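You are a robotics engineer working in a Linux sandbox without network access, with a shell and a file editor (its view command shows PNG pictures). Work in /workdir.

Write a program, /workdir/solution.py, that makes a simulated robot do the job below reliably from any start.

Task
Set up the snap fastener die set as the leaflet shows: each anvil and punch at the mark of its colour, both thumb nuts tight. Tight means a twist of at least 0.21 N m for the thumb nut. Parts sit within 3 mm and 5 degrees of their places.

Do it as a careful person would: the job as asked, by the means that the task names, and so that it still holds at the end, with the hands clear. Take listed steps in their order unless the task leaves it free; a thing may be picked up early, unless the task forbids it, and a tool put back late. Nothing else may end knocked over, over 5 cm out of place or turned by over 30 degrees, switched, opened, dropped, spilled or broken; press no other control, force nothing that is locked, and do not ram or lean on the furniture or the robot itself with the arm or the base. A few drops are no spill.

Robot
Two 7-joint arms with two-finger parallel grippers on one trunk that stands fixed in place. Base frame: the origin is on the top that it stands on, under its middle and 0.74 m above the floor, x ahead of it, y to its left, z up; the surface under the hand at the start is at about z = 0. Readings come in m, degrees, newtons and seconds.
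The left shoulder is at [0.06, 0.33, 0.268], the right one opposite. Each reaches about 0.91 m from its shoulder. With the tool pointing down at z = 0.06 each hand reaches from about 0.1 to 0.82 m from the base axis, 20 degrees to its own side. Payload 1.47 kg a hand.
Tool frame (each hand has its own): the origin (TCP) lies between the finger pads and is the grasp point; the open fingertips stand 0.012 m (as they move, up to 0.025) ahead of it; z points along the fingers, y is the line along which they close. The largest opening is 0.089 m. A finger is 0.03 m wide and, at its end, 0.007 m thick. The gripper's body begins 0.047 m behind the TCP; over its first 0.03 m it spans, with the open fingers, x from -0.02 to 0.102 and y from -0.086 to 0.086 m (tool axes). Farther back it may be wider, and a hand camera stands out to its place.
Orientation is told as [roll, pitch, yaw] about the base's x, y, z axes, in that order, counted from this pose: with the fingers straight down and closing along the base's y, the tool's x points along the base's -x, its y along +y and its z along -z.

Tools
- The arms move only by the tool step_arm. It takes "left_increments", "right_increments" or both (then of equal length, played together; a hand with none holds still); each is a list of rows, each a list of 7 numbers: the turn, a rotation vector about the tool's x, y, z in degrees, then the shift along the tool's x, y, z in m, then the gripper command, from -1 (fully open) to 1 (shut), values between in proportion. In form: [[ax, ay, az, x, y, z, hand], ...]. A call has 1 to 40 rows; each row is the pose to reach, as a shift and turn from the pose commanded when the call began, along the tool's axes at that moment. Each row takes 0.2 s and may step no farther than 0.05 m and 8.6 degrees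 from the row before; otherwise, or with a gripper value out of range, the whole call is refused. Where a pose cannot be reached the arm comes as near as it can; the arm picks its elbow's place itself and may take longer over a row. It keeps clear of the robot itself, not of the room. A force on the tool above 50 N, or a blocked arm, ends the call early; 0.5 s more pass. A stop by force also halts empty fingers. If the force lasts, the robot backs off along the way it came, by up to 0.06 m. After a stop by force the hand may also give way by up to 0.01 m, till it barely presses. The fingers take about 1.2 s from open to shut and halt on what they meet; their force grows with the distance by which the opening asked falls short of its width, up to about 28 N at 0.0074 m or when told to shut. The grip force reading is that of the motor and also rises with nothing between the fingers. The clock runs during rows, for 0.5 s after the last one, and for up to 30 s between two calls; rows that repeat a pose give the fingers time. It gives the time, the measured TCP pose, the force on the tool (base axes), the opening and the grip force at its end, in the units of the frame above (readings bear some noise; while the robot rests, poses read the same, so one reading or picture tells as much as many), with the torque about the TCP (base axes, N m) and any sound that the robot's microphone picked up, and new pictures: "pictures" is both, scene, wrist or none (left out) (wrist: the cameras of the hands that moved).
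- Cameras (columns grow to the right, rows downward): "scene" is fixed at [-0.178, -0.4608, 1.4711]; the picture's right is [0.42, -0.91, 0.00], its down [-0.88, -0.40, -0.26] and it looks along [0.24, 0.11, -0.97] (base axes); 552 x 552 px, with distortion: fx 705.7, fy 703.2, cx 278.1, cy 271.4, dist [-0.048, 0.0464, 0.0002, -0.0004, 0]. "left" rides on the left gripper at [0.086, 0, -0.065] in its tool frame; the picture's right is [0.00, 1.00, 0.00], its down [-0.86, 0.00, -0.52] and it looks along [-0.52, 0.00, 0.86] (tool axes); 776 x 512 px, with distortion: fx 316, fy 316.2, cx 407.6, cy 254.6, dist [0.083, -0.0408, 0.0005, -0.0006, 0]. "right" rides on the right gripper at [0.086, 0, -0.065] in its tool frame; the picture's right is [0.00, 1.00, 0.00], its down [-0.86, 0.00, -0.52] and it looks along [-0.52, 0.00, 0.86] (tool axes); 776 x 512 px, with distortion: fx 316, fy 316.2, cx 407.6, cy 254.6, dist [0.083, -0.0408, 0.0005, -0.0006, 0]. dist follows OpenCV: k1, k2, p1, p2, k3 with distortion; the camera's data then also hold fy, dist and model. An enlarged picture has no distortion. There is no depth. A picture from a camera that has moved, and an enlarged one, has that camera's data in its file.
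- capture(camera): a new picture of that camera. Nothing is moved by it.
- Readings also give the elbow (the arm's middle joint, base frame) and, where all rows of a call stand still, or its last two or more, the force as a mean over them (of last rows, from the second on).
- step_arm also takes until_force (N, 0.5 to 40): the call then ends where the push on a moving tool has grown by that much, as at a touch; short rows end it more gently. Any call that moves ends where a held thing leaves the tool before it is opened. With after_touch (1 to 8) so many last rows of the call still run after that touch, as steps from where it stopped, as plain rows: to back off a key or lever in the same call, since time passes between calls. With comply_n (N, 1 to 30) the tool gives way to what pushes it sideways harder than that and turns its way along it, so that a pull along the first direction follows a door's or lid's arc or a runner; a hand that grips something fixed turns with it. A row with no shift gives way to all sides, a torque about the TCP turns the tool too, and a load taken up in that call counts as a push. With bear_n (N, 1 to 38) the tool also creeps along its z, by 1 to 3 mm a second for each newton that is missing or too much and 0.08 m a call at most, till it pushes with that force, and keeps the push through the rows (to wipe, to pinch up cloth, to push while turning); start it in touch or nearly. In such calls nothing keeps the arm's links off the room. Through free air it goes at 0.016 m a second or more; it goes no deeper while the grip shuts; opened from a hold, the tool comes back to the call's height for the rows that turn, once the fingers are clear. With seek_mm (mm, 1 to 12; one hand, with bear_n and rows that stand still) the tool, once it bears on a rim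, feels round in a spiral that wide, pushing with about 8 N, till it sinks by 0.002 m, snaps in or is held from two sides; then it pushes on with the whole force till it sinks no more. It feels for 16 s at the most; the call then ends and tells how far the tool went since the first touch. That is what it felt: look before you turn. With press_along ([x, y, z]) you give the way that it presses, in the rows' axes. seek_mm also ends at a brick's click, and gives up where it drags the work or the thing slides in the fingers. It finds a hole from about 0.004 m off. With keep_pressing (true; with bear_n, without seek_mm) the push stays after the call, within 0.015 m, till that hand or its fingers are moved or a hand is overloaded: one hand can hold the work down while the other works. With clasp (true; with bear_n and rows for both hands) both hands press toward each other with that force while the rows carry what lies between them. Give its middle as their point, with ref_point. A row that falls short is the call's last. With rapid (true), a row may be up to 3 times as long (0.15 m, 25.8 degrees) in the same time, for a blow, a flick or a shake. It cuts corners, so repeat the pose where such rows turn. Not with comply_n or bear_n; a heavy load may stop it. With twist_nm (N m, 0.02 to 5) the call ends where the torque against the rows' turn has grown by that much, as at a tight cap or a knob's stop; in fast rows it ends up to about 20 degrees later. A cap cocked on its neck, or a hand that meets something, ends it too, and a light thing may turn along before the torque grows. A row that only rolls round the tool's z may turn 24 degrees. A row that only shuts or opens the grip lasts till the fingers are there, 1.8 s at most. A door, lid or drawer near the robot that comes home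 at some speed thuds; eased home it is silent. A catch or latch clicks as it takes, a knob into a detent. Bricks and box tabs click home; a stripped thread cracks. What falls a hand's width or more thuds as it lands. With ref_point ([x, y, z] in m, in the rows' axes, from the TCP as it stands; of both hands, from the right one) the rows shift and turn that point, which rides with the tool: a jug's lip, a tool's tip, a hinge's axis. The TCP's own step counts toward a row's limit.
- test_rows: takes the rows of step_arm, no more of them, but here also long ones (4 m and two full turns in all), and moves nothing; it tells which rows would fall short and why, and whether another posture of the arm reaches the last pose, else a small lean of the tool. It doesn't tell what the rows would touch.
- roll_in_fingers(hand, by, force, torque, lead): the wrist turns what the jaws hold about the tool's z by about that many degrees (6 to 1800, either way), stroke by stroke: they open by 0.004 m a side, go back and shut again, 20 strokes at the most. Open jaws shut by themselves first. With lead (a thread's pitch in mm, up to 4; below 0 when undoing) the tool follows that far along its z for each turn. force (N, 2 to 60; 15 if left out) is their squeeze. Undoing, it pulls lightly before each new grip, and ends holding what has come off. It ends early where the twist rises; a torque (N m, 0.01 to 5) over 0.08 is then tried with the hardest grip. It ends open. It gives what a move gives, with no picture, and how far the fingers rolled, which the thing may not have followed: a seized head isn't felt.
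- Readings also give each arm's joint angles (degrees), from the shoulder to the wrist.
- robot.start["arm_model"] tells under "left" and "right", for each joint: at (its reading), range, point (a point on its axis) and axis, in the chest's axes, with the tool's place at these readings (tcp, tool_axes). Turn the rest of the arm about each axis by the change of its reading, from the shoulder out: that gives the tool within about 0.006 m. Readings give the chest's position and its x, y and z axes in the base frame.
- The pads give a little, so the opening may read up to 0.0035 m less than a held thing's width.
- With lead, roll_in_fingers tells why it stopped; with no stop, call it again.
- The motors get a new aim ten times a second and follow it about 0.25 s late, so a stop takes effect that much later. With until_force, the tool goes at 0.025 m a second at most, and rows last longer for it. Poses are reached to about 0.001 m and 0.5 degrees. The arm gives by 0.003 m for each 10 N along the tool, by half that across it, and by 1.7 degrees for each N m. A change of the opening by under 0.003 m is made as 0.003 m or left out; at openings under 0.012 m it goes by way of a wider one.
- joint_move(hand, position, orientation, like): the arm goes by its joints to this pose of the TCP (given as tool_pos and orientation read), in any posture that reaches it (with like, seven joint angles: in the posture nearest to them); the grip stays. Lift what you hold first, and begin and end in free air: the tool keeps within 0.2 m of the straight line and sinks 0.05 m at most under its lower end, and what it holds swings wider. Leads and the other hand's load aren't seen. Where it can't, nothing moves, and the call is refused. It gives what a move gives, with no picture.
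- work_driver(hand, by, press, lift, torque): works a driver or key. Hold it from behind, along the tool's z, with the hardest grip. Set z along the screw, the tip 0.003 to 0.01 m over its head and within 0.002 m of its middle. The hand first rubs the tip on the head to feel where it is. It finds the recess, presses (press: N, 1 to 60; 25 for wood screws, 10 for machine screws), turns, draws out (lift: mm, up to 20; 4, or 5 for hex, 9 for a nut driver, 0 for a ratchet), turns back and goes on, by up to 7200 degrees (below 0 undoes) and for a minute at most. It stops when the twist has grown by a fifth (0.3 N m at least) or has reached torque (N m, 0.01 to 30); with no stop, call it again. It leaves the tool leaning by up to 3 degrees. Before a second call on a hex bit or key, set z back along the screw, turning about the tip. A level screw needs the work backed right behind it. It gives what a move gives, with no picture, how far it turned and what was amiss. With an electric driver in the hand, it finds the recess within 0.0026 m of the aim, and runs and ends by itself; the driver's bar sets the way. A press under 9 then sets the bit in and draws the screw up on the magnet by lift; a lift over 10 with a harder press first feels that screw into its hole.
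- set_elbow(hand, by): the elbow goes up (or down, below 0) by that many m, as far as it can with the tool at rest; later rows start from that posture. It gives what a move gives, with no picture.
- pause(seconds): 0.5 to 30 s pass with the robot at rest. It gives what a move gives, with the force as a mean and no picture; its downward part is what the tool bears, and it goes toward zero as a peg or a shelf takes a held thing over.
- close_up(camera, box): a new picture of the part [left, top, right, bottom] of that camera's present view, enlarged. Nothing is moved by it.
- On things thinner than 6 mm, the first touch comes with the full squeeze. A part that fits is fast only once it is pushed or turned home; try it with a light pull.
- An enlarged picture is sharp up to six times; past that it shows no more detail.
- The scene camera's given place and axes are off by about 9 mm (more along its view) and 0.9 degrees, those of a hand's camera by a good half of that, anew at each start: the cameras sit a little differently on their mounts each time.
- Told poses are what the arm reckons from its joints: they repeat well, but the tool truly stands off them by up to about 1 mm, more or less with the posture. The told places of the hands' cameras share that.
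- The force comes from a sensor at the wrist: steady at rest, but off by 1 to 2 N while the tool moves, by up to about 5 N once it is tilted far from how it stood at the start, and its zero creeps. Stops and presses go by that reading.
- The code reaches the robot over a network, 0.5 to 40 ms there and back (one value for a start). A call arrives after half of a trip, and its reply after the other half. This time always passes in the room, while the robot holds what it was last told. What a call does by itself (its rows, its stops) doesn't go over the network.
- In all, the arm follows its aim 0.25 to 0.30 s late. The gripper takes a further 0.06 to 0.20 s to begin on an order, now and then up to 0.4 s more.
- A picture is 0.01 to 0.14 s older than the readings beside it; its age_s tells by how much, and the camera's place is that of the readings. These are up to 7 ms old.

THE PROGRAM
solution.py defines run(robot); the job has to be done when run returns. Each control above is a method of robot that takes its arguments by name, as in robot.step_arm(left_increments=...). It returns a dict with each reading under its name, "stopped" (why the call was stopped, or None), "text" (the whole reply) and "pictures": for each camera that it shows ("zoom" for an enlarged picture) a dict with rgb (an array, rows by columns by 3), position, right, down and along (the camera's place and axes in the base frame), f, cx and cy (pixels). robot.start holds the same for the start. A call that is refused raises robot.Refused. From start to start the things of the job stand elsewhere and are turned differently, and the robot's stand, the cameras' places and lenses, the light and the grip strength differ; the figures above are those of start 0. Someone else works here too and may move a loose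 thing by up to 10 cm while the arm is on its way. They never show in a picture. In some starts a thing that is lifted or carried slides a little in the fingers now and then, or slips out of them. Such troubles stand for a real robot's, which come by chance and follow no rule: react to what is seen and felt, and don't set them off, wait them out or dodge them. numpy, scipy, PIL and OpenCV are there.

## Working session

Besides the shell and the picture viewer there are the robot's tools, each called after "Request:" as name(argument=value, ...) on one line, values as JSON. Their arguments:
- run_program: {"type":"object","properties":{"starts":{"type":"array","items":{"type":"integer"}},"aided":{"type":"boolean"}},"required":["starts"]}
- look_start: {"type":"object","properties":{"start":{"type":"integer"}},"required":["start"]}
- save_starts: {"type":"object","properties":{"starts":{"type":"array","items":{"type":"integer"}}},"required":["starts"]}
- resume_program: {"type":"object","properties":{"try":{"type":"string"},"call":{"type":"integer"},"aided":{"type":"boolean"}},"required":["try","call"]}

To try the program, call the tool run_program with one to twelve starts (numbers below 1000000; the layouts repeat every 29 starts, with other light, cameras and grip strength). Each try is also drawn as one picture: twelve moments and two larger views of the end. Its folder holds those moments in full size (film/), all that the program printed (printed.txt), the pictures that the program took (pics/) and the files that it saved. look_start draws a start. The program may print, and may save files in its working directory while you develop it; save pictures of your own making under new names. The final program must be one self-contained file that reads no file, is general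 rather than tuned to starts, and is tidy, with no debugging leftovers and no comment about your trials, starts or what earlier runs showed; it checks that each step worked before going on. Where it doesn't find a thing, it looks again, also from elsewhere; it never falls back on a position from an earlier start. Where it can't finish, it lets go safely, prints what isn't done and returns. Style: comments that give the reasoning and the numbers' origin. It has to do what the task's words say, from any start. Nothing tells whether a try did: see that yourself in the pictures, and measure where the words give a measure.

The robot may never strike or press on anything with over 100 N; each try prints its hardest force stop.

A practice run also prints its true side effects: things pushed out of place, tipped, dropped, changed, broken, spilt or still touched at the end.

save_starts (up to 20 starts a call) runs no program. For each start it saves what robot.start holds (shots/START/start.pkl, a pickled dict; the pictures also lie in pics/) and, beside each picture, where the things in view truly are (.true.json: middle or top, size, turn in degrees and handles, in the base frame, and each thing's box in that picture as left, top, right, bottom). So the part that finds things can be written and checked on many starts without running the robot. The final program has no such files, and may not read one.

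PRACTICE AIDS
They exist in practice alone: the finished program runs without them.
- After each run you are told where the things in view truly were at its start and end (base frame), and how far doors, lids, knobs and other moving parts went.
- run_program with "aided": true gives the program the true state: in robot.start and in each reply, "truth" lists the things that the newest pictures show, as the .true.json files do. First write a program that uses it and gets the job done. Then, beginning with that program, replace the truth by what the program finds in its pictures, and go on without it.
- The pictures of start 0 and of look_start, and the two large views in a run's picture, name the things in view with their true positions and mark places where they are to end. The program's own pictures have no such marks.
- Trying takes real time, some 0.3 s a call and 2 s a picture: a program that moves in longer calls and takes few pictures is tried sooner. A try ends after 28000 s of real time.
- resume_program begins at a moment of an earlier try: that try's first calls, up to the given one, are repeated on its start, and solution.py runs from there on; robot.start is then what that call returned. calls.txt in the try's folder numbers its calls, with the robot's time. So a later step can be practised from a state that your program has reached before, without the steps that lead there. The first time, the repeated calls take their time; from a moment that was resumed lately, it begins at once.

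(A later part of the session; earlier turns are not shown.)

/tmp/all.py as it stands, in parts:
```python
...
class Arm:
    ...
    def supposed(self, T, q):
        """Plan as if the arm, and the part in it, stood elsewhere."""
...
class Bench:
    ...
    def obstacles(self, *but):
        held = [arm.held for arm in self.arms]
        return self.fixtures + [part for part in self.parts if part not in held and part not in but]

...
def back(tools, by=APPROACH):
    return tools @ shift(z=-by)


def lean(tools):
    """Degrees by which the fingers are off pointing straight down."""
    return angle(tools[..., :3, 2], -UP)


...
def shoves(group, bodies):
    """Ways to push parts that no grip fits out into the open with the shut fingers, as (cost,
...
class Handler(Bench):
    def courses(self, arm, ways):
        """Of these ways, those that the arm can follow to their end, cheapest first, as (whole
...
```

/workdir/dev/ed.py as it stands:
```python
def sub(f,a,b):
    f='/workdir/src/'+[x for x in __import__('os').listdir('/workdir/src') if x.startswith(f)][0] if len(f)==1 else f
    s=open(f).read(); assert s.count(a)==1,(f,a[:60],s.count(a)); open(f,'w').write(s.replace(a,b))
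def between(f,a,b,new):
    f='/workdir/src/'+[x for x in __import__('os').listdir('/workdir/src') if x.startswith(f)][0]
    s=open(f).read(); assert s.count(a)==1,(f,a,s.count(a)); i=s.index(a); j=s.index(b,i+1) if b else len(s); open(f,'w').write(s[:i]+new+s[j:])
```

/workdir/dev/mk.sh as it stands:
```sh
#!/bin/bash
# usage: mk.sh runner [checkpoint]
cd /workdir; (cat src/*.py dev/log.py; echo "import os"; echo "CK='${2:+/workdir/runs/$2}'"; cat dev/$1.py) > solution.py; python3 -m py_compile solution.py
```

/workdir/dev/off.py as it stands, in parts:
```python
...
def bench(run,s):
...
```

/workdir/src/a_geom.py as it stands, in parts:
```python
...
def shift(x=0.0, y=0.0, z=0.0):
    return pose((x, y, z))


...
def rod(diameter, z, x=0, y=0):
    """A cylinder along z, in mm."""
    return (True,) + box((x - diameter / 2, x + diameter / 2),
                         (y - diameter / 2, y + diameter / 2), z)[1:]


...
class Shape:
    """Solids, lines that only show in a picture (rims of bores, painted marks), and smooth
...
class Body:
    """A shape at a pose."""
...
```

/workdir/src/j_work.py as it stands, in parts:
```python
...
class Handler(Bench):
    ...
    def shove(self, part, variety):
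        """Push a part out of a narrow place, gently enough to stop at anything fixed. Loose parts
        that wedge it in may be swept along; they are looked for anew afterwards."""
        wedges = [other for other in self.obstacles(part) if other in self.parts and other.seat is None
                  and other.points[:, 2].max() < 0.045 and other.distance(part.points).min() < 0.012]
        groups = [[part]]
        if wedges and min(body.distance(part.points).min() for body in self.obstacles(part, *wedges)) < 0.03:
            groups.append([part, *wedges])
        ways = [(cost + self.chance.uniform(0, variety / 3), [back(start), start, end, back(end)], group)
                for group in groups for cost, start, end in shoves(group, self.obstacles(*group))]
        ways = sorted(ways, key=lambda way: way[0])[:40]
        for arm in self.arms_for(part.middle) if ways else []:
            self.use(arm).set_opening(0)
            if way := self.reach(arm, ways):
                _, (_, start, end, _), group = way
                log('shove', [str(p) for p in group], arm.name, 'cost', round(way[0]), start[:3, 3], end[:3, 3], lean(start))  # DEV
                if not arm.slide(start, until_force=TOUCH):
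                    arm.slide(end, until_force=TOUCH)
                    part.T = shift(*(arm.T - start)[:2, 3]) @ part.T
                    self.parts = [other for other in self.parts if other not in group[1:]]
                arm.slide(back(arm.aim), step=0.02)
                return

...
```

```bash
cd /workdir/dev && cat ../src/a_geom.py | sed -n 95,251p; cat > t40.py <<'E'
from off import *
for ck in (782,802,834,877,920):
  b=bench('027_start14',ck)
  p=[p for p in b.parts if p.seat is None][0]
  bases=[Body(Shape([rod(190,(0,330))]),shift(*arm.chain.shoulder[:2])) for arm in b.arms]
  t=time.time()
  ways=sorted([(c,[back(s),s,e,back(e)],None) for c,s,e in shoves([p],b.obstacles(p)+bases)],key=lambda w:w[0])
  print(len(ways),p.middle,time.time()-t)
  for n in (40,150):
    for arm in b.arms:
      with arm.other.supposed(*arm.other.parked):
        t=time.time()
        co=next(b.courses(arm,ways[:n]),None)
        print(n,arm.name,co and (round(co[0]),round(co[1][0]),co[1][1][1][:3,3],co[1][1][2][:3,3],lean(co[1][1][1])),round(time.time()-t,1))
E
python3 t40.py
```

```text
def level(position, way):
    """An upright pose at this position with its y toward this way."""
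    return shift(*position) @ turn('z', np.degrees(np.arctan2(-way[0], way[1])))


def batches(items, size):
    items = iter(items)
    while batch := list(itertools.islice(items, size)):
        yield batch


inv, norm = np.linalg.inv, np.linalg.norm
UP = np.array([0.0, 0.0, 1.0])
DOWN = turn('y', 180)           # the tool with its fingers down and all three angles at zero


# ---------------------------------------------------------------------------------------------
# Shapes: upright boxes and cylinders, used alike for seeing and for keeping clear.
# ---------------------------------------------------------------------------------------------

def box(x, y, z):
    """A box from three ranges in mm; a single number is a width about the middle."""
    spans = np.array([(-s / 2, s / 2) if np.isscalar(s) else sorted(s) for s in (x, y, z)]) * MM
    return False, spans.mean(1), (spans[:, 1] - spans[:, 0]) / 2


def rod(diameter, z, x=0, y=0):
    """A cylinder along z, in mm."""
    return (True,) + box((x - diameter / 2, x + diameter / 2),
                         (y - diameter / 2, y + diameter / 2), z)[1:]


def ring(diameter, z, x=0, y=0):
    """The rim of a bore: a cylinder of no height."""
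    return rod(diameter, (z, z), x, y)


def beyond(x, y, z):
    """Signed distance from a box, given how far a point lies beyond its faces along each axis."""
    outside = np.sqrt(np.maximum(x, 0) ** 2 + np.maximum(y, 0) ** 2 + np.maximum(z, 0) ** 2)
    return outside + np.minimum(np.maximum(np.maximum(x, y), z), 0)


class Shape:
    """Solids, lines that only show in a picture (rims of bores, painted marks), and smooth
    solids that stand for something with no edges."""

    def __init__(self, solids, lines=(), smooth=()):
        self.solids, self.edged = [*solids, *smooth], [*solids, *lines]
        self.round, self.mid, self.half = (np.array(column) for column in zip(*self.solids))
        self.low, self.high = (self.mid - self.half).min(0), (self.mid + self.half).max(0)

    def distance(self, points):
        """Signed distance from the shape; beyond 8 cm that of its bounding box is enough."""
        xyz = np.ascontiguousarray(points.reshape(-1, 3).T, np.float32)
        low, high, mid, half = (np.float32(array.T[..., None])
                                for array in (self.low, self.high, self.mid, self.half))
        result = beyond(*np.maximum(low - xyz, xyz - high))
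        near = result < 0.08
        x, y, z = np.abs(xyz[:, None, near] - mid)
        x[self.round], y[self.round] = np.hypot(x[self.round], y[self.round]), 0
        result[near] = beyond(x - half[0], y - half[1], z - half[2]).min(0)
        return result.reshape(points.shape[:-1])

    def hides(self, points, eye):
        """Which points the solids hide from the eye. They shrink by 0.2 mm for it, so that a
        solid does not hide its own outline."""
        half = self.half - 0.2 * MM
        start, way = eye - self.mid, (points - eye)[:, None] + 1e-12
        a, b = (-half - start) / way, (half - start) / way
        enter, leave = np.minimum(a, b).max(-1), np.maximum(a, b).min(-1)
        flat = np.sum(way[..., :2] ** 2, -1)
        closest = -np.sum(start[:, :2] * way[..., :2], -1) / flat
        spread = closest ** 2 - (np.sum(start[:, :2] ** 2, -1) - half[:, 0] ** 2) / flat
        spread = np.where(self.round, np.sign(spread) * np.sqrt(np.abs(spread)), np.inf)
        enter, leave = np.maximum(enter, closest - spread), np.minimum(leave, closest + spread)
        return np.any((enter < leave) & (enter < 1) & (leave > 0), -1)

    def outline(self, eye, pitch):
        """Points about a pitch apart on all edges that could show from the eye, and the
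        edges' directions there."""
        points, ways = [], []

        def line(a, b):
            count = int(min(norm(b - a) / pitch, 24) + 0.5)
            points.append(a + np.outer((np.arange(count) + 0.5) / max(count, 1), b - a))
            ways.append(np.tile(unit(b - a), (count, 1)))

        for is_round, mid, half in self.edged:
            if is_round:
                count = int(np.clip(2 * np.pi * half[0] / pitch, 10, 60))
                phi = np.linspace(0, 2 * np.pi, count, endpoint=False)
                out = np.c_[np.cos(phi), np.sin(phi), 0 * phi]
                for z in {-half[2], half[2]}:
                    points.append(mid + half[0] * out + z * UP)
                    ways.append(np.cross(UP, out))
                x, y = (eye - mid)[:2]
                for side in (-1, 1):
                    phi = np.arctan2(y, x) + side * np.arccos(min(half[0] / np.hypot(x, y), 1))
                    flank = mid + half[0] * np.array([np.cos(phi), np.sin(phi), 0])
                    line(flank - half[2] * UP, flank + half[2] * UP)
            else:
                corners = set(itertools.product(*[(-h, h) for h in half]))
                for a, b in itertools.combinations(np.array(sorted(corners)), 2):
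                    if np.count_nonzero(a - b) == 1:
                        line(mid + a, mid + b)
        return np.vstack(points), np.vstack(ways)

    def skin(self):
        """Points on the surface, for distance checks; closer together on slim solids."""
        points = []
        for is_round, mid, half in self.solids:
            pitch = np.clip(half.min(), 4.5 * MM, 12 * MM)
            ticks = [np.linspace(-1, 1, int(np.ceil(2 * h / pitch)) + 1) for h in half]
            grid = np.stack(np.meshgrid(*ticks), -1).reshape(-1, 3)
            grid = grid[np.abs(grid).max(1) == 1]
            if is_round:
                grid[:, :2] = unit(grid[:, :2]) * np.abs(grid[:, :2]).max(1, keepdims=True)
            points.append(mid + grid * half)
        return np.vstack(points)


class Body:
    """A shape at a pose."""

    def __init__(self, shape, T):
        self.shape, self.T = shape, T

    def distance(self, points):
        return self.shape.distance(carry(inv(self.T), points))

    def hides(self, points, eye):
        back = inv(self.T)
        return self.shape.hides(carry(back, points), carry(back, eye))


class Balls:
    """An arm's links, as far as they hide things."""

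    def __init__(self, middles, radii):
        self.middles, self.radii = middles, radii

    def hides(self, points, eye):
        ways, middles = points - eye, self.middles - eye
        share = np.clip(ways @ middles.T / np.sum(ways ** 2, 1, keepdims=True), 0, 1)
        return np.any(norm(share[..., None] * ways[:, None] - middles, axis=-1) < self.radii, 1)


def cuboid(middle, half):
    """The corners of a box that is square to the base."""
    return middle + np.array(list(itertools.product((-1, 1), repeat=3))) * half


def clearance(bodies, points):
    """Each point's distance from the nearest body or from the table, whose top is z = 0."""
    return functools.reduce(np.minimum, (body.distance(points) for body in bodies), points[..., 2])
381 [0.23 0.28 0.  ] 5.406342029571533
40 left (338, 177, array([0.16, 0.2 , 0.03]), array([0.23, 0.32, 0.03]), np.float64(19.999999999999993)) 0.1
40 right (347, 177, array([0.16, 0.2 , 0.03]), array([0.23, 0.32, 0.03]), np.float64(19.999999999999993)) 0.1
150 left (338, 177, array([0.16, 0.2 , 0.03]), array([0.23, 0.32, 0.03]), np.float64(19.999999999999993)) 0.4
150 right (347, 177, array([0.16, 0.2 , 0.03]), array([0.23, 0.32, 0.03]), np.float64(19.999999999999993)) 0.4
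250 [0.22 0.3  0.  ] 3.1454176902770996
40 left (418, 286, array([0.15, 0.21, 0.03]), array([0.22, 0.33, 0.03]), np.float64(19.999999999999993)) 0.1
40 right (554, 318, array([0.17, 0.22, 0.03]), array([0.2 , 0.35, 0.03]), np.float64(19.999999999999993)) 0.4
150 left (418, 286, array([0.15, 0.21, 0.03]), array([0.22, 0.33, 0.03]), np.float64(19.999999999999993)) 0.3
150 right (554, 318, array([0.17, 0.22, 0.03]), array([0.2 , 0.35, 0.03]), np.float64(19.999999999999993)) 0.7
229 [0.2 0.3 0. ] 3.3673903942108154
40 left (554, 274, array([0.18, 0.28, 0.03]), array([0.25, 0.4 , 0.03]), np.float64(19.999999999999993)) 0.1
40 right (614, 412, array([0.17, 0.21, 0.03]), array([0.2 , 0.33, 0.03]), np.float64(19.999999999999993)) 0.1
150 left (554, 274, array([0.18, 0.28, 0.03]), array([0.25, 0.4 , 0.03]), np.float64(19.999999999999993)) 0.4
150 right (614, 412, array([0.17, 0.21, 0.03]), array([0.2 , 0.33, 0.03]), np.float64(19.999999999999993)) 0.4
212 [0.2  0.28 0.  ] 3.954569101333618
40 left (605, 281, array([0.18, 0.27, 0.03]), array([0.24, 0.38, 0.03]), np.float64(19.999999999999993)) 0.2
40 right (901, 728, array([0.22, 0.21, 0.03]), array([0.21, 0.23, 0.03]), np.float64(19.999999999999993)) 0.1
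150 left (605, 281, array([0.18, 0.27, 0.03]), array([0.24, 0.38, 0.03]), np.float64(19.999999999999993)) 0.4
150 right (899, 744, array([0.23, 0.25, 0.03]), array([0.21, 0.26, 0.03]), np.float64(19.999999999999993)) 0.4
147 [0.19 0.29 0.  ] 3.0315279960632324
40 left (842, 722, array([0.19, 0.2 , 0.03]), array([0.18, 0.23, 0.03]), np.float64(19.999999999999993)) 0.1
40 right (889, 741, array([0.22, 0.24, 0.03]), array([0.2 , 0.26, 0.03]), np.float64(19.999999999999993)) 0.1
150 left (842, 722, array([0.19, 0.2 , 0.03]), array([0.18, 0.23, 0.03]), np.float64(19.999999999999993)) 0.3
150 right (889, 741, array([0.22, 0.24, 0.03]), array([0.2 , 0.26, 0.03]), np.float64(19.999999999999993)) 0.3
```

```bash
cd /workdir/dev && python3 - <<'E'
from ed import *
sub('j',"""        ways = [(cost + self.chance.uniform(0, variety / 3), [back(start), start, end, back(end)], group)
                for group in groups for cost, start, end in shoves(group, self.obstacles(*group))]
""","""        # The arms' bases are 104 mm thick, and the robot keeps a hand some 40 mm away from them.
        bases = [Body(Shape([rod(190, (0, 330))]), shift(*arm.chain.shoulder[:2])) for arm in self.arms]
        ways = [(cost + self.chance.uniform(0, variety / 3), [back(start), start, end, back(end)], group)
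                for group in groups for cost, start, end in shoves(group, self.obstacles(*group) + bases)]
""")
E
cd .. && dev/mk.sh run_work 027_start14/ck782.pkl; ls runs/027_start14 | head -20; grep -n '^78[0-4]' runs/027_start14/calls.txt | cut -c1-200
```

```text
calls.txt
ck114.pkl
ck135.pkl
ck144.pkl
ck166.pkl
ck188.pkl
ck214.pkl
ck252.pkl
ck269.pkl
ck282.pkl
ck305.pkl
ck324.pkl
ck343.pkl
ck359.pkl
ck372.pkl
ck396.pkl
ck410.pkl
ck426.pkl
ck440.pkl
ck454.pkl
780:780 1650.6 s close_up
781:781 1655.6 s joint_move
782:782 1655.6 s close_up
783:783 1663.5 s step_arm
784:784 1666.0 s joint_move
```

Request:
resume_program(try="027_start14", call=782, aided=true)

```text
start 14: the program ran to its end; ended at 1920 s after 117 calls; force stops 0; side effects: none; picture: runs/028_start14/film.png
truly, at the start (base frame, m): anvil middle [0.296, 0.087, 0.013], turned 36.0 degrees; punch middle [0.411, -0.071, 0.01], turned -157.0 degrees; urethane spring middle [0.466, -0.145, 0.01], turned 91.0 degrees; anvil middle [0.242, -0.008, 0.013], turned -4.0 degrees; punch middle [0.452, 0.068, 0.01], turned -14.0 degrees; urethane spring middle [0.429, -0.619, 0.01], turned 127.0 degrees; anvil middle [0.339, 0.261, 0.013], turned 150.0 degrees; punch middle [0.361, 0.118, 0.032], turned 132.0 degrees; urethane spring middle [0.129, -0.429, 0.01], turned 145.0 degrees; cloth fence middle [0.13, 0.034, 0.008], turned -105.0 degrees; guide plate middle [0.373, -0.531, 0.01], turned 2.0 degrees; pillar spacer middle [0.376, -0.15, 0.02], turned -92.0 degrees; pillar spacer middle [0.416, -0.337, 0.02], turned 112.0 degrees; finger guard middle [0.425, 0.19, 0.035], turned -90.0 degrees; thumb nut middle [0.298, -0.401, 0.009], turned -23.0 degrees; thumb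 nut middle [0.347, -0.664, 0.009], turned 135.0 degrees
truly, at the end (base frame, m): anvil middle [0.295, -0.115, 0.021], turned 4.0 degrees; punch middle [0.295, -0.115, 0.078], turned -126.0 degrees; urethane spring middle [0.295, -0.205, 0.084], turned 59.0 degrees; anvil middle [0.295, -0.16, 0.021], turned -141.0 degrees; punch middle [0.295, -0.159, 0.078], turned -23.0 degrees; urethane spring middle [0.296, -0.115, 0.084], turned -115.0 degrees; anvil middle [0.295, -0.205, 0.021], turned 89.0 degrees; punch middle [0.295, -0.205, 0.078], turned 113.0 degrees; urethane spring middle [0.295, -0.159, 0.084], turned 161.0 degrees; cloth fence middle [0.331, -0.16, 0.028], turned -90.0 degrees; guide plate middle [0.295, -0.16, 0.07], turned 90.0 degrees; pillar spacer middle [0.295, -0.26, 0.04], turned -107.0 degrees; pillar spacer middle [0.295, -0.06, 0.04], turned 157.0 degrees; finger guard middle [0.251, -0.16, 0.06], turned -90.0 degrees; thumb nut middle [0.295, -0.06, 0.083], turned -172.0 degrees; thumb nut middle [0.295, -0.26, 0.083], turned 68.0 degrees
The yellow finger guard: there is no way to grip it.
The yellow finger guard: there is no way to grip it.
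due []
```

```bash
cd /workdir && cut -c1-200 runs/028_start14/log.txt | grep -v posture | head -60
```

```text
[1025s c784 #2] == checkpoint 784 finger guard 0
[1037s c786 #2] shove ['yellow finger guard'] left cost 201 [0.2  0.27 0.03] [0.27 0.34 0.03] 19.999999999999993
[1039s c788 #2] TROUBLE yellow finger guard there is no way to grip it ^^^^^^^^^^^^^^^^^^^^^^^^^^^^^^^^^^^^^^^^^^^^^^^^^^^^^^^^^^^^^^^^^^^^^^^^^^^
[1039s c788 #2] == checkpoint 788 trouble
[1054s c800 #6]    best fit yellow 0.83 1 [  3.69  88.73  -3.84 175.68 282.66   2.14]
[1054s c800 #6] == checkpoint 800 finger guard 0
[1065s c802 #6] shove ['yellow finger guard'] left cost 207 [0.16 0.2  0.03] [0.22 0.31 0.03] 19.999999999999993
[1071s c805 #6] TROUBLE yellow finger guard there is no way to grip it ^^^^^^^^^^^^^^^^^^^^^^^^^^^^^^^^^^^^^^^^^^^^^^^^^^^^^^^^^^^^^^^^^^^^^^^^^^^
[1071s c805 #6] == checkpoint 805 trouble
[1088s c816 #10]    best fit yellow 0.16 1 [  1.7   89.58  -2.73 231.06 384.98   2.1 ]
[1098s c822 #13]    best fit yellow 0.43 3 [ -0.    -0.   175.85 275.15 298.63   4.99]
[1139s c822 #13]    best fit yellow 0.33 674 [  0.18  -1.57 176.59 243.34 300.24  -1.12]
[1176s c839 #20]    best fit yellow 0.3 3 [  0.    -0.   177.21 273.72 295.83   5.03]
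[1236s c839 #20]    best fit yellow 0.97 908 [-125.98    2.83  125.88  287.63  298.84    0.8 ]
[1258s c845 #22]    best fit yellow 0.86 1 [-126.91    3.29  125.3   287.32  299.23    2.79]
[1258s c845 #22] == checkpoint 845 finger guard 0
[1270s c850 #22] pick yellow finger guard right handover cost 400 slant 90 width 60 gap 0.007 lean 1 [(619, 'right')]
[1271s c852 #23]   hover yellow finger guard score 0.95 TRUE-EST [-2.4 -0.2  0.6] tilt 90 vs 91 moved [3.07 0.77 0.07] turned [ 0.55 -0.19 -0.29]
[1277s c857 #24]   held yellow finger guard score 0.77 0.77 TRUE-EST [-2.2  0.5 -0.5] tilt 90 vs 90 change [-0.    0.52 -0.22  0.25  0.24  2.04]
[1285s c863 #25]   held yellow finger guard score 0.87 0.87 TRUE-EST [-1.8 -0.6 -0.4] tilt 61 vs 119 change [ 0.37 -0.7  -0.23  0.08  0.54 -0.53]
[1285s c863 #25] handover yellow finger guard at [0.34 0.12 0.13] leans 29.999999999999993 59.99432257530023 cost 32.69791666666681
[1287s c865 #26]   hover yellow finger guard score 0.91 TRUE-EST [-1.8 -0.7 -0.5] tilt 61 vs 119 moved [-0.04  0.1   0.26] turned [-0.04 -0.35  0.07]
[1302s c878 #26] insert yellow finger guard left cost 0 drop 0.0 lean 0
[1303s c879 #27]   held yellow finger guard score 0.97 0.97 TRUE-EST [ 0.2  1.3 -0.7] tilt 0 vs 180 change [-0.    0.48  0.16 -0.08  0.27 -0.05]
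[1305s c882 #28]   held yellow finger guard score 0.85 0.85 TRUE-EST [ 0.7  2.1 -0.6] tilt 0 vs 180 change [ 0.11  0.22  0.02 -0.08 -0.08 -0.09]
[1305s c882 #28]   shoe 0.94 [-0.    0.   -0.02 -0.03  0.08 -0.04]
[1308s c884 #28]   down: height 1.2 drop 0.0 off [ 0.11 -1.26] force [ 1.2 -0.7 -0.4] [-0.06  0.16  0.02]
[1317s c894 #30]   seated yellow finger guard 0.81 [ 0.29 -0.01  0.06 -0.02  0.72  0.6 ] True
[1324s c899 #32] END []
```

```bash
cd /workdir && sed -n 1,95p src/a_geom.py; sed -n 140,262p src/h_bench.py
```

```text
"""Sets up the snap fastener die set in the leaflet's order, by sight and touch.

1. Each hand camera is calibrated on the bolted shoe, whose coloured marks also tell which die
   goes where. The table is surveyed, and each part's pose is found by fitting the edges of its
   shape to close-ups from two sides.
2. For each part a grip is chosen from which it can be seated. A part that lies the wrong way up
   is passed to the other hand; one in a narrow place is first set aside or pushed into the open.
3. Over its seat the part is lined up by sight, lowered by feel and let go, and then looked at.
   The thumb nuts are run down till the wrist feels their twist.
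4. When a step goes wrong, the hands are freed, the part is searched for, and the step is tried
   again in another way.
"""
import collections
import contextlib
import functools
import itertools

import cv2
import numpy as np
from scipy.optimize import least_squares
from scipy.spatial.transform import Rotation

MM = 0.001


class Trouble(Exception):
    """A step did not work out; the caller looks again and makes another attempt."""


class Stuck(Exception):
    """The job cannot be finished."""


class NoWay(Trouble):
    """No clear way was found, and the arm stands in free air."""


class NoGrip(Trouble):
    """The part cannot be taken, passed on or seated as it lies or as it is held."""


# ---------------------------------------------------------------------------------------------
# Poses are 4 x 4 matrices, in metres.
# ---------------------------------------------------------------------------------------------

def pose(position=(0, 0, 0), axes=np.eye(3)):
    T = np.eye(4)
    T[:3, :3], T[:3, 3] = axes, position
    return T


def shift(x=0.0, y=0.0, z=0.0):
    return pose((x, y, z))


def turn(axes, *degrees):
    """A turn about fixed axes, in the order named."""
    angles = degrees if len(degrees) > 1 else degrees[0]
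    return pose(axes=Rotation.from_euler(axes, angles, degrees=True).as_matrix())


def nudge(v):
    """The pose of six numbers: a rotation vector in radians, then a shift."""
    return pose(v[3:6], cv2.Rodrigues(np.array(v[:3], float))[0])


def difference(A, B):
    """The six numbers that nudge A, along its own axes, to B."""
    D = inv(A) @ B
    return np.r_[Rotation.from_matrix(D[:3, :3]).as_rotvec(), D[:3, 3]]


def carry(T, points):
    """Points moved by a pose, or by a stack of poses."""
    points = np.asarray(points, float)
    place = T[..., :3, 3] if T.ndim == 2 else T[..., None, :3, 3]
    return points @ np.swapaxes(T[..., :3, :3], -1, -2) + place


def unit(v):
    return v / np.maximum(norm(v, axis=-1, keepdims=True), 1e-12)


def angle(a, b):
    return np.degrees(np.arccos(np.clip(np.sum(unit(a) * unit(b), -1), -1, 1)))


def along(axis, position):
    """A pose at this position with its z along this axis and its x level."""
    z = unit(np.asarray(axis, float))
    x = unit(np.cross(UP, z) + (1e-9, 0, 0))
    return pose(position, np.c_[x, np.cross(z, x), z])


def level(position, way):
            with contextlib.suppress(Trouble):
                while len(views) < 2:
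                    apart = angle(eyes - middle, views[0].eye - middle if views else UP)
                    extra = 12 * np.maximum(45 - apart, 0) if views else 60 * (apart < 20)
                    suits = apart > 15 * len(views)
                    self.use(arm).travel_to_any(tools[suits], (costs + extra)[suits])
                    views.append(arm.picture(points))
        if not views:
            raise NoWay('no hand can get a view of it')
        return views

    def missing(self, colour):
        """The kinds of which a part of this colour is unaccounted for."""
        return [kind for kind in STEPS if colour in kind.colours
                and sum(part.kind is kind and part.colour == colour for part in self.parts)
                < len(kind.seats) // len(kind.colours)]

    @property
    def holder(self):
        return next((body for body in self.fixtures if body.shape is HOLDER), None)

    def examine_bar(self, kind, guesses, sigma):
        """Look closely at a bar that may be in one of these poses, and note it if so. Under an
        upright guard is its holder."""
        points = carry(np.array(guesses), kind.shape.skin[::10]).reshape(-1, 3)
        with contextlib.suppress(Trouble):
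            views = self.look_closely(points.mean(0), points)
            T = best_fit(kind.shape, kind.colours[0], guesses, views, self.obstacles(), sigma)
            if T is None:
                return
            self.parts.append(Part(kind, kind.colours[0], T))
            if kind is GUARD and sigma is UPRIGHT and not self.holder:
                foot = level(T[:3, 3] * (1, 1, 0), T[:3, 1])
                T, _ = fit_edges(Body(HOLDER, foot), views, self.obstacles(), (0, 0, 0.5, 1, 5, 0), foot,
                                 COARSE[1:])
                self.fixtures.append(Body(HOLDER, T))

    def find_bars(self, views, tumbled):
        """A bar that stands as it should shows by its colour or by its two holes. One that may
        have fallen is searched for by its edges, and seen from near in every attitude."""
        for kind, hints in ((GUARD, functools.partial(long_patches, views, 'yellow', 0.045, 0.14)),
                            (PLATE, functools.partial(hole_pairs, views, 0.014, 0.2)),
                            (FENCE, functools.partial(hole_pairs, views, 0.016, 0.11))):
            colour, known = kind.colours[0], self.obstacles()
            if kind not in self.missing(colour):
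                continue
            guesses = [shift(z=HOLDER_FLOOR * (kind is GUARD)) @ T for T in hints(known)]
            if (T := best_fit(kind.shape, colour, guesses, views, known)) is not None:
                self.examine_bar(kind, [T], UPRIGHT)
            if tumbled and kind in self.missing(colour):
                guesses += tumbled_bars(kind, views, known)
                if (T := best_fit(kind.shape, colour, guesses, views, known, TUMBLED)) is not None:
                    axis = pose((kind.shape.low + kind.shape.high) / 2)
                    rolls = (0,) if kind is GUARD else (0, 90, 180, 270)
                    attitudes = [T @ axis @ turn('y', roll) @ inv(axis) for roll in rolls]
                    self.examine_bar(kind, attitudes, TUMBLED)

    def examine(self, colour, places):
        """Look closely at places near one another where a round part of this colour may be, and
        note it if so."""
        kinds = [kind for kind in self.missing(colour) if kind.is_round]
        reach, middle = 0.045 if PUNCH in kinds else 0.025, np.mean(places, 0)
        views = self.look_closely(middle, np.vstack([cuboid(place + 0.01 * UP, (reach, reach, 0.02))
                                                     for place in places]))
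        known = self.obstacles()
        nearer = [place for place in round_places(views, colour, known) if norm(place - middle) < 0.03]
        part = identify(kinds, colour, [*nearer[:2], *places], views, known)
        log('examine', colour, places[0], nearer, part)  # DEV
        self.parts += [part] if part else []

    def find_missing(self, views, tumbled=False):
        """Look for the parts that are unaccounted for, where these pictures hint at them."""
        self.find_bars(views, tumbled)
        colours = ('red', 'green', 'blue', 'yellow', 'orange', 'black')
        hints = {colour: round_places(views, colour, self.obstacles())[:6]
                 for colour in colours if self.missing(colour)}
        # In each round, as many of the likeliest places as parts are lacking, beginning on the
        # side of the arm that is at work.
        while due := [(colour, hints[colour].pop(0)) for colour in hints
                      for _ in range(self.lacking(colour)) if hints[colour]]:
            for colour, place in sorted(due, key=lambda hint: hint[1][1], reverse=not self.arms[0].is_out):
                if self.lacking(colour) and clearance(self.obstacles(), place[None]) > 3 * MM:
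                    with contextlib.suppress(Trouble):
                        self.examine(colour, [place])

    def lacking(self, colour):
        kinds = [kind for kind in self.missing(colour) if kind.is_round]
        return (sum(len(kind.seats) // len(kind.colours) for kind in kinds)
                - sum(part.kind in kinds and part.colour == colour for part in self.parts))

    def forget_gone(self, parts, views):
        """Forget those of the parts that these pictures should show and do not."""
        for part in parts:
            known = self.obstacles(part)
            best = sorted((view for view in views if view.shows(part.points, known).mean() > 0.7),
                          key=lambda view: norm(view.eye - part.middle))[:3]
            if best and refit(Part(part.kind, part.colour, part.T), best, known, np.ones(6)) < 0.3:
                log('  gone', part)  # DEV
                self.parts.remove(part)

    def review(self, places):
        """Look the table over from these places: forget the loose parts that are no longer where
        they were, and search for all that are unaccounted for."""
        views = self.overviews(places)
        self.forget_gone([part for part in self.parts if part.seat is None], views)
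        self.find_missing(views, tumbled=True)

    def complete(self):
        return len(self.parts) == sum(len(kind.seats) for kind in STEPS)

    def find_again(self, part, guesses=()):
        """Search for a part whose pose is in doubt: first at these poses, then round about its
        last place, then on the whole table."""
        self.parts.remove(part)
        with contextlib.suppress(Trouble):
            if guesses and part.kind.is_round:
                self.examine(part.colour, [carry(T, part.kind.middle) for T in guesses])
            elif guesses:
                self.examine_bar(part.kind, guesses, TUMBLED)
        for places in (part.middle[:2] + np.array([(0, 0), (-0.08, 0.13), (-0.08, -0.13)]),
                       self.survey_places(0.03)):
            if not self.complete():
                self.review(places)
```

```bash
cd /workdir && cat > dev/final.sh <<'E'
#!/bin/bash
cd /workdir; cat src/*.py | grep -v '# DEV$' > solution.py && python3 -m py_compile solution.py && python3 dev/unused.py solution.py; echo long lines: $(awk 'length>110' solution.py | wc -l); wc -l solution.py; md5sum solution.py
E
chmod +x dev/final.sh; dev/final.sh; rm -rf src_bak28; cp -r src src_bak28; cp solution.py dev/final_v1.py; grep -n 'log(\|keep(\|checkpoint\|truth\|open(' solution.py
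```

```text
unused def run
unused def __str__
undefined set()
long lines: 0
2169 solution.py
e7bb89e7a7331e4d3c540961fd6b6692  solution.py
836:        return cv2.GaussianBlur(np.log(self.rgb.astype(np.float32) + 25), (0, 0), 1.0)
```

Request:
run_program(starts=[20,21,22,23])

```text
start 20: the program ran to its end; ended at 1226 s after 563 calls; force stops 0; side effects: none; picture: runs/029_start20/film.png
truly, at the start (base frame, m): anvil middle [0.149, 0.115, 0.013], turned 57.0 degrees; punch middle [0.296, 0.131, 0.01], turned 28.0 degrees; urethane spring middle [0.171, -0.042, 0.01], turned -75.0 degrees; anvil middle [0.255, 0.16, 0.019], turned -90.0 degrees; punch middle [0.34, 0.318, 0.01], turned -102.0 degrees; urethane spring middle [0.379, -0.286, 0.01], turned -71.0 degrees; anvil middle [0.176, 0.296, 0.013], turned -57.0 degrees; punch middle [0.426, 0.1, 0.01], turned -12.0 degrees; urethane spring middle [0.204, -0.192, 0.01], turned 109.0 degrees; cloth fence middle [0.404, -0.023, 0.008], turned -50.0 degrees; guide plate middle [0.306, -0.527, 0.01], turned -176.0 degrees; pillar spacer middle [0.393, -0.137, 0.02], turned 52.0 degrees; pillar spacer middle [0.46, -0.408, 0.02], turned 77.0 degrees; finger guard middle [0.425, 0.29, 0.035], turned -90.0 degrees; thumb nut middle [0.23, -0.376, 0.009], turned 35.0 degrees; thumb nut middle [0.29, -0.423, 0.009], turned 24.0 degrees
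truly, at the end (base frame, m): anvil middle [0.295, -0.015, 0.021], turned 43.0 degrees; punch middle [0.296, -0.015, 0.078], turned -37.0 degrees; urethane spring middle [0.295, -0.105, 0.084], turned -90.0 degrees; anvil middle [0.295, -0.06, 0.021], turned -120.0 degrees; punch middle [0.295, -0.06, 0.078], turned 71.0 degrees; urethane spring middle [0.296, -0.015, 0.084], turned -28.0 degrees; anvil middle [0.295, -0.105, 0.021], turned 18.0 degrees; punch middle [0.296, -0.104, 0.078], turned -52.0 degrees; urethane spring middle [0.295, -0.06, 0.084], turned 125.0 degrees; cloth fence middle [0.331, -0.061, 0.028], turned -90.0 degrees; guide plate middle [0.296, -0.06, 0.07], turned -90.0 degrees; pillar spacer middle [0.295, 0.04, 0.04], turned 61.0 degrees; pillar spacer middle [0.295, -0.16, 0.04], turned 122.0 degrees; finger guard middle [0.251, -0.06, 0.06], turned 90.0 degrees; thumb nut middle [0.295, -0.16, 0.083], turned 38.0 degrees; thumb nut middle [0.295, 0.04, 0.083], turned -15.0 degrees
The black pillar spacer: it is not where it was.
The die set is set up.

start 21: the program ran to its end; ended at 1351 s after 645 calls; force stops 0; side effects: none; picture: runs/029_start21/film.png
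truly, at the start (base frame, m): anvil middle [0.255, 0.21, 0.019], turned -90.0 degrees; punch middle [0.366, 0.138, 0.01], turned 7.0 degrees; urethane spring middle [0.511, -0.234, 0.01], turned 59.0 degrees; anvil middle [0.167, 0.077, 0.013], turned 81.0 degrees; punch middle [0.272, 0.37, 0.01], turned -47.0 degrees; urethane spring middle [0.335, -0.355, 0.01], turned -53.0 degrees; punch middle [0.369, 0.239, 0.01], turned 160.0 degrees; urethane spring middle [0.413, -0.43, 0.01], turned 22.0 degrees; cloth fence middle [0.469, 0.036, 0.008], turned -103.0 degrees; guide plate middle [0.405, -0.236, 0.01], turned -92.0 degrees; pillar spacer middle [0.189, -0.109, 0.02], turned 146.0 degrees; pillar spacer middle [0.15, -0.183, 0.02], turned -155.0 degrees; finger guard middle [0.425, 0.29, 0.035], turned -90.0 degrees; thumb nut middle [0.152, -0.376, 0.009], turned -121.0 degrees; thumb nut middle [0.406, -0.505, 0.009], turned -7.0 degrees; leaflet middle [0.63, 0.034, 0.133], turned -89.0 degrees
truly, at the end (base frame, m): anvil middle [0.295, -0.015, 0.021], turned -120.0 degrees; punch middle [0.296, -0.015, 0.078], turned -69.0 degrees; urethane spring middle [0.296, -0.105, 0.084], turned 90.0 degrees; anvil middle [0.295, -0.06, 0.021], turned 50.0 degrees; punch middle [0.295, -0.06, 0.078], turned -82.0 degrees; urethane spring middle [0.296, -0.06, 0.084], turned -7.0 degrees; anvil middle [0.295, -0.105, 0.021], turned -143.0 degrees; punch middle [0.296, -0.104, 0.078], turned -114.0 degrees; urethane spring middle [0.296, -0.015, 0.084], turned 84.0 degrees; cloth fence middle [0.331, -0.06, 0.028], turned -89.0 degrees; guide plate middle [0.295, -0.06, 0.07], turned -90.0 degrees; pillar spacer middle [0.295, -0.16, 0.04], turned 162.0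 degrees; pillar spacer middle [0.295, 0.04, 0.04], turned -169.0 degrees; finger guard middle [0.251, -0.06, 0.06], turned 90.0 degrees; thumb nut middle [0.295, -0.16, 0.083], turned -115.0 degrees; thumb nut middle [0.295, 0.04, 0.083], turned 58.0 degrees
The white cloth fence: the fingers did not get all the way to it.
The yellow thumb nut: the fingers did not get all the way to it.
The yellow thumb nut: the fingers did not get all the way to it.
The yellow thumb nut: the fingers did not get all the way to it.
The green punch: there is no way to grip it.
The green punch: it is not where it was.
The die set is set up.

start 22: the program ran to its end; ended at 1118 s after 531 calls; force stops 0; side effects: none; picture: runs/029_start22/film.png
truly, at the start (base frame, m): anvil middle [0.14, 0.004, 0.013], turned -78.0 degrees; punch middle [0.305, -0.001, 0.011], turned -169.0 degrees; urethane spring middle [0.401, -0.09, 0.01], turned -107.0 degrees; anvil middle [0.171, -0.091, 0.013], turned -31.0 degrees; punch middle [0.335, 0.16, 0.038], turned -90.0 degrees; urethane spring middle [0.547, -0.402, 0.01], turned -6.0 degrees; anvil middle [0.174, 0.178, 0.013], turned -26.0 degrees; punch middle [0.335, 0.11, 0.038], turned -90.0 degrees; urethane spring middle [0.318, -0.417, 0.01], turned -137.0 degrees; cloth fence middle [0.121, -0.145, 0.008], turned -93.0 degrees; guide plate middle [0.425, -0.268, 0.01], turned -109.0 degrees; pillar spacer middle [0.404, -0.432, 0.02], turned 50.0 degrees; pillar spacer middle [0.337, -0.653, 0.02], turned -31.0 degrees; finger guard middle [0.425, 0.19, 0.035], turned -90.0 degrees; thumb nut middle [0.277, -0.479, 0.009], turned 8.0 degrees; thumb nut middle [0.185, -0.556, 0.009], turned 93.0 degrees
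truly, at the end (base frame, m): anvil middle [0.295, -0.115, 0.021], turned -79.0 degrees; punch middle [0.295, -0.116, 0.078], turned 176.0 degrees; urethane spring middle [0.296, -0.205, 0.084], turned -137.0 degrees; anvil middle [0.295, -0.16, 0.021], turned -106.0 degrees; punch middle [0.296, -0.16, 0.078], turned -105.0 degrees; urethane spring middle [0.295, -0.115, 0.084], turned 37.0 degrees; anvil middle [0.295, -0.205, 0.021], turned 64.0 degrees; punch middle [0.296, -0.205, 0.078], turned -120.0 degrees; urethane spring middle [0.295, -0.16, 0.084], turned -76.0 degrees; cloth fence middle [0.331, -0.16, 0.028], turned 90.0 degrees; guide plate middle [0.295, -0.16, 0.07], turned -90.0 degrees; pillar spacer middle [0.295, -0.26, 0.04], turned 80.0 degrees; pillar spacer middle [0.295, -0.06, 0.04], turned 74.0 degrees; finger guard middle [0.251, -0.16, 0.06], turned 90.0 degrees; thumb nut middle [0.295, -0.26, 0.083], turned 33.0 degrees; thumb nut middle [0.295, -0.06, 0.083], turned 174.0 degrees
The die set is set up.

start 23: the program ran to its end; ended at 754 s after 416 calls; force stops 0; side effects: none; picture: runs/029_start23/film.png
truly, at the start (base frame, m): anvil middle [0.173, 0.226, 0.013], turned -52.0 degrees; punch middle [0.339, 0.197, 0.01], turned -148.0 degrees; urethane spring middle [0.162, -0.013, 0.01], turned -8.0 degrees; anvil middle [0.295, 0.232, 0.011], turned -88.0 degrees; punch middle [0.389, 0.36, 0.01], turned -148.0 degrees; anvil middle [0.266, 0.439, 0.013], turned -56.0 degrees; punch middle [0.335, 0.31, 0.038], turned -90.0 degrees; urethane spring middle [0.101, -0.059, 0.01], turned -27.0 degrees; cloth fence middle [0.436, 0.166, 0.008], turned -92.0 degrees; guide plate middle [0.467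, -0.066, 0.01], turned -91.0 degrees; pillar spacer middle [0.354, -0.119, 0.02], turned 61.0 degrees; pillar spacer middle [0.4, -0.007, 0.02], turned -119.0 degrees; finger guard middle [0.425, 0.39, 0.035], turned -90.0 degrees; thumb nut middle [0.154, -0.201, 0.009], turned -135.0 degrees; thumb nut middle [0.284, -0.32, 0.009], turned 126.0 degrees; leaflet middle [0.616, 0.078, 0.133], turned -90.0 degrees
truly, at the end (base frame, m): anvil middle [0.295, 0.085, 0.021], turned -11.0 degrees; punch middle [0.339, 0.197, 0.01], turned -148.0 degrees; urethane spring middle [0.162, -0.013, 0.01], turned -8.0 degrees; anvil middle [0.295, 0.04, 0.021], turned 123.0 degrees; punch middle [0.389, 0.36, 0.01], turned -148.0 degrees; urethane spring middle [0.142, -0.423, 0.01], turned 85.0 degrees; anvil middle [0.295, -0.005, 0.021], turned -96.0 degrees; punch middle [0.335, 0.31, 0.038], turned -90.0 degrees; urethane spring middle [0.101, -0.059, 0.01], turned -27.0 degrees; cloth fence middle [0.332, 0.04, 0.028], turned -90.0 degrees; guide plate middle [0.47, -0.047, 0.01], turned -90.0 degrees; pillar spacer middle [0.295, 0.14, 0.04], turned 76.0 degrees; pillar spacer middle [0.295, -0.06, 0.04], turned -134.0 degrees; finger guard middle [0.425, 0.39, 0.035], turned -90.0 degrees; thumb nut middle [0.154, -0.201, 0.009], turned -135.0 degrees; thumb nut middle [0.284, -0.32, 0.009], turned 126.0 degrees
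The white guide plate: there is no way to grip it.
The white guide plate: there is no way to grip it.
The white guide plate: there is no way to grip it.
The white guide plate: there is no way to grip it.
The white guide plate: there is no way to grip it.
The white guide plate: there is no way to grip it.
The white guide plate: there is no way to grip it.
The white guide plate: there is no way to grip it.
The white guide plate: there is no way to grip it.
The white guide plate: there is no way to grip it.
The white guide plate: there is no way to grip it.
The white guide plate: there is no way to grip it.
Giving up: the guide plate will not go to its place.
Not done: 1 x guide plate, 2 x thumb nut, 3 x urethane spring, 3 x punch, 1 x finger guard
```

View /workdir/runs/029_start23/film.png

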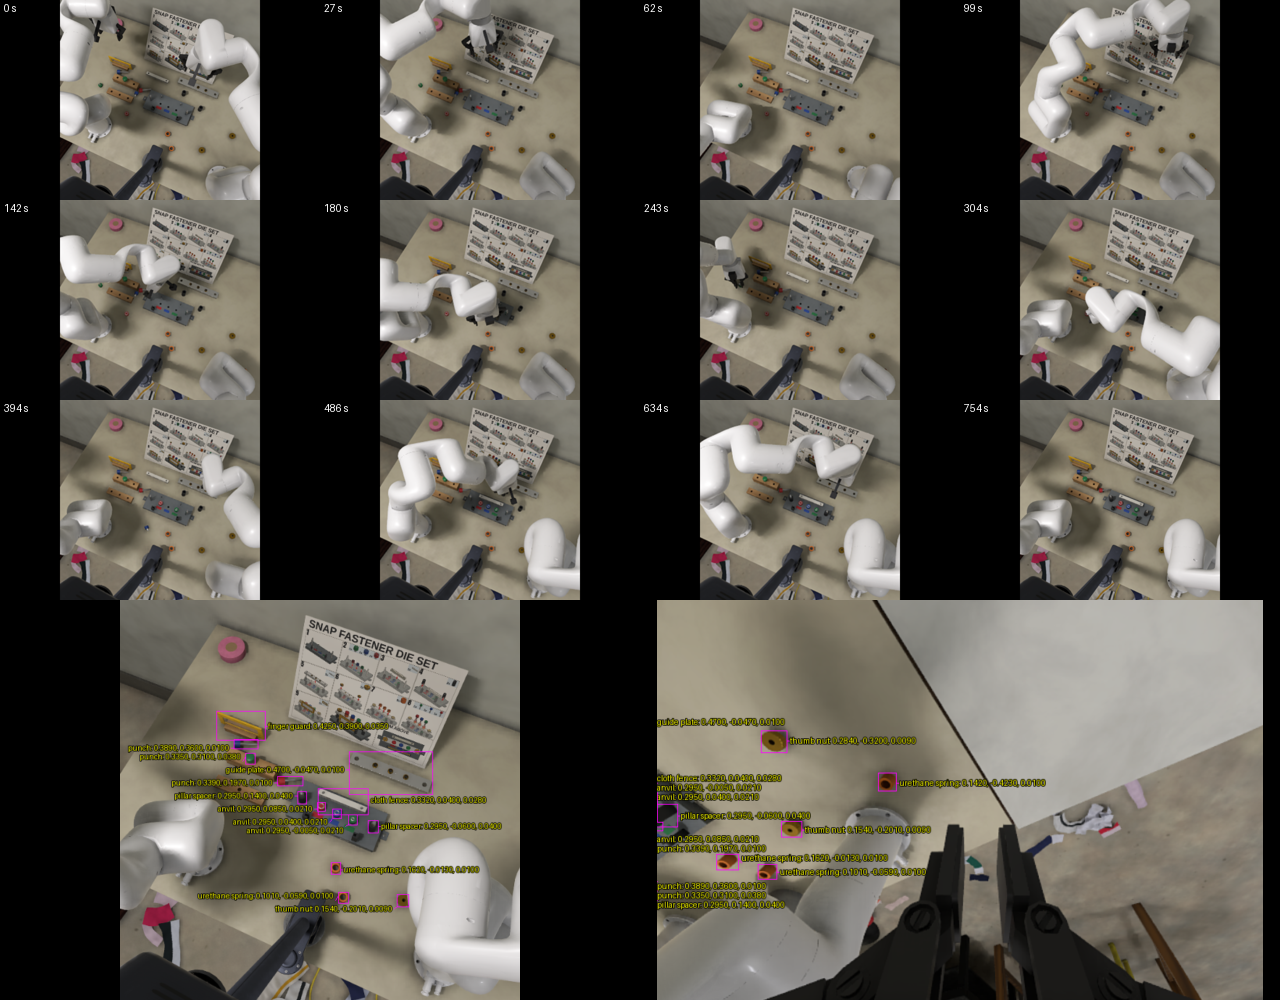

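```bash
cd /workdir; ls runs/029_start23 runs/029_start23/film; ls runs/029_start23/pics | wc -l; sed -n 1,5p runs/029_start23/calls.txt; cat dev/log.py
```

```text
runs/029_start23:
calls.txt
film
film.png
pics
printed.txt
solution.py

runs/029_start23/film:
00_0s.png
01_27s.png
02_62s.png
03_99s.png
04_142s.png
05_180s.png
06_243s.png
07_304s.png
08_394s.png
09_486s.png
10_634s.png
11_754s.png
224
1 2.8 s joint_move
2 4.9 s joint_move
3 8.7 s joint_move
4 12.4 s joint_move
5 12.4 s capture

import pickle, time, traceback
np.set_printoptions(suppress=True,precision=2,linewidth=220)
_LOG=open('log.txt','w'); _CALLS=open('replies.txt','w')
_VIEWS=[]; _T0=time.time(); _N=[0]
def log(*a):
    print(f'[{time.time()-_T0:4.0f}s c{_N[0]} #{len(_VIEWS)}]',*a,file=_LOG); _LOG.flush()
def six(T):
    d=difference(np.eye(4),T); return np.r_[np.degrees(d[:3]),d[3:]*1e3]
def log_call(arm,control,args,reply):
    _N[0]+=1
    a={k:(v if 'increments' not in k else (len(v),np.round(v[-1],4).tolist())) for k,v in args.items() if k not in('like',)}
    keys=tuple(k+':' for k in reply)
    extra=[l for l in reply['text'].split('\n') if not l.startswith(('left_','right_','chest','t:','stopped')) and 'joints allow' not in l and 'of its own' not in l]
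    n=arm.name
    print(_N[0],n,control,a if control not in('joint_move','close_up') else '',[reply.get(f'{n}_{k}') for k in('tool_pos','ft_force','wrist_torque','opening')],reply['stopped'] if 'stopped' in reply else '',extra,file=_CALLS); _CALLS.flush()
    if control not in('close_up','capture') and extra and any(w in ' '.join(extra) for w in('thud','left the','slip','crack','click')): log('   !!',extra)
def keep(view,tag,**extra):
    n=len(_VIEWS)
    _VIEWS.append(dict(tag=tag,n=n,hand=view.arm.name,told=view.told,focus=view.focus,centre=view.centre,lens=view.lens,tool=view.tool,opening=view.arm.width if view.arm.held else view.arm.opening,held=bool(view.arm.held),other_held=bool(view.arm.other.held),other=view.arm.other.T,other_opening=view.arm.other.opening,mount=view.arm.mount,q=view.arm.q,links=[(b.middles,b.radii) for b in view.links],white=view.arm.white,sum=int(view.rgb.astype(np.int64).sum()),
        state=state(_B[0]) if _B else None,**extra))
    with open('views.pkl','ab') as fh: pickle.dump(_VIEWS[-1:],fh)
_B=[]
_SH=dict(STAND=STAND.shape,UNSEEN=UNSEEN.shape,SHOE=SHOE,LEAFLET=LEAFLET,WALL=WALL,R0=RACKS[0],R1=RACKS[1],HOLDER=HOLDER)
def state(b):
    return dict(n=_N[0],parts=[(p.kind.name,p.colour,p.T,p.seat) for p in b.parts],fixtures=[([k for k in _SH if _SH[k] is f.shape][0],f.T) for f in b.fixtures],marks=b.marks,tight=set(b.tight),failures=list(b.failures),
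      arms=[dict(mount=a.mount,shoe=a.shoe,white=a.white,command=a.command,aim=a.aim,width=a.width,grasp=a.grasp,rest=a.rest,T=a.T,q=a.q,opening=a.opening,parked=a.parked,held=b.parts.index(a.held) if a.held in b.parts else None) for a in b.arms])
def checkpoint(b,tag):
    pickle.dump(state(b),open(f'ck{_N[0]}.pkl','wb')); log('== checkpoint',_N[0],tag)
def restore(b,s,live=True):
    K={k.name:k for k in STEPS}; _N[0]=s['n']; b.marks=s['marks']; b.parts=[]; b.tight=set(s.get('tight',())); b.failures=list(s.get('failures',()))
    for n,c,T,seat in s['parts']: b.parts.append(Part(K[n],c,T)); b.parts[-1].seat=seat
    b.fixtures=[Body(_SH[k],T) for k,T in s['fixtures']]; b.shoe=[f for f in b.fixtures if f.shape is SHOE][0]
    for a,d in zip(b.arms,s['arms']):
        for k in ('mount','shoe','white','command','aim','width','grasp','rest','parked')+(() if live else('T','q','opening')):
            if k in d: setattr(a,k,d[k])
        a.held=None if d['held'] is None else b.parts[d['held']]
        if live: a.picture()
def log_posture(arm,q):
    if np.abs(arm.q-q).max()>8: log('   posture off',arm.name,arm.q,q)
def true_off(part,T):
    tr=_VIEWS[-1].get('truth')
    if not tr: return ''
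    tr=tr['things'] if isinstance(tr,dict) else tr
    c=carry(T,(part.shape.low*(1,1,0)+part.shape.high)/2)
    t=min((t for t in tr if t['name']==part.kind.name),key=lambda t:norm(t['centre']-c),default=None)
    return 'no truth' if t is None else f"TRUE-EST {np.round((t['centre']-c)*1e3,1)} tilt {t.get('tilt')} vs {angle(T[:3,2],UP):.0f}"
```

```bash
cd /workdir && dev/mk.sh run_work; cat dev/sm.sh
```

```text
#!/bin/bash
# one-line-per-event summary of runs
for r in "$@"; do echo "## $r $(tail -1 /workdir/runs/$r/log.txt | cut -c1-150)"; grep -E "TROUBLE|refused|shove|gone|Error|Stuck|False|seek|!!| far " /workdir/runs/$r/log.txt | sed -E 's/^\[ *[0-9]+s /[/; s/  +/ /g; s/~+\^*//; s/\^+//' | cut -c1-${W:-130} | head -${N:-14}; done
```

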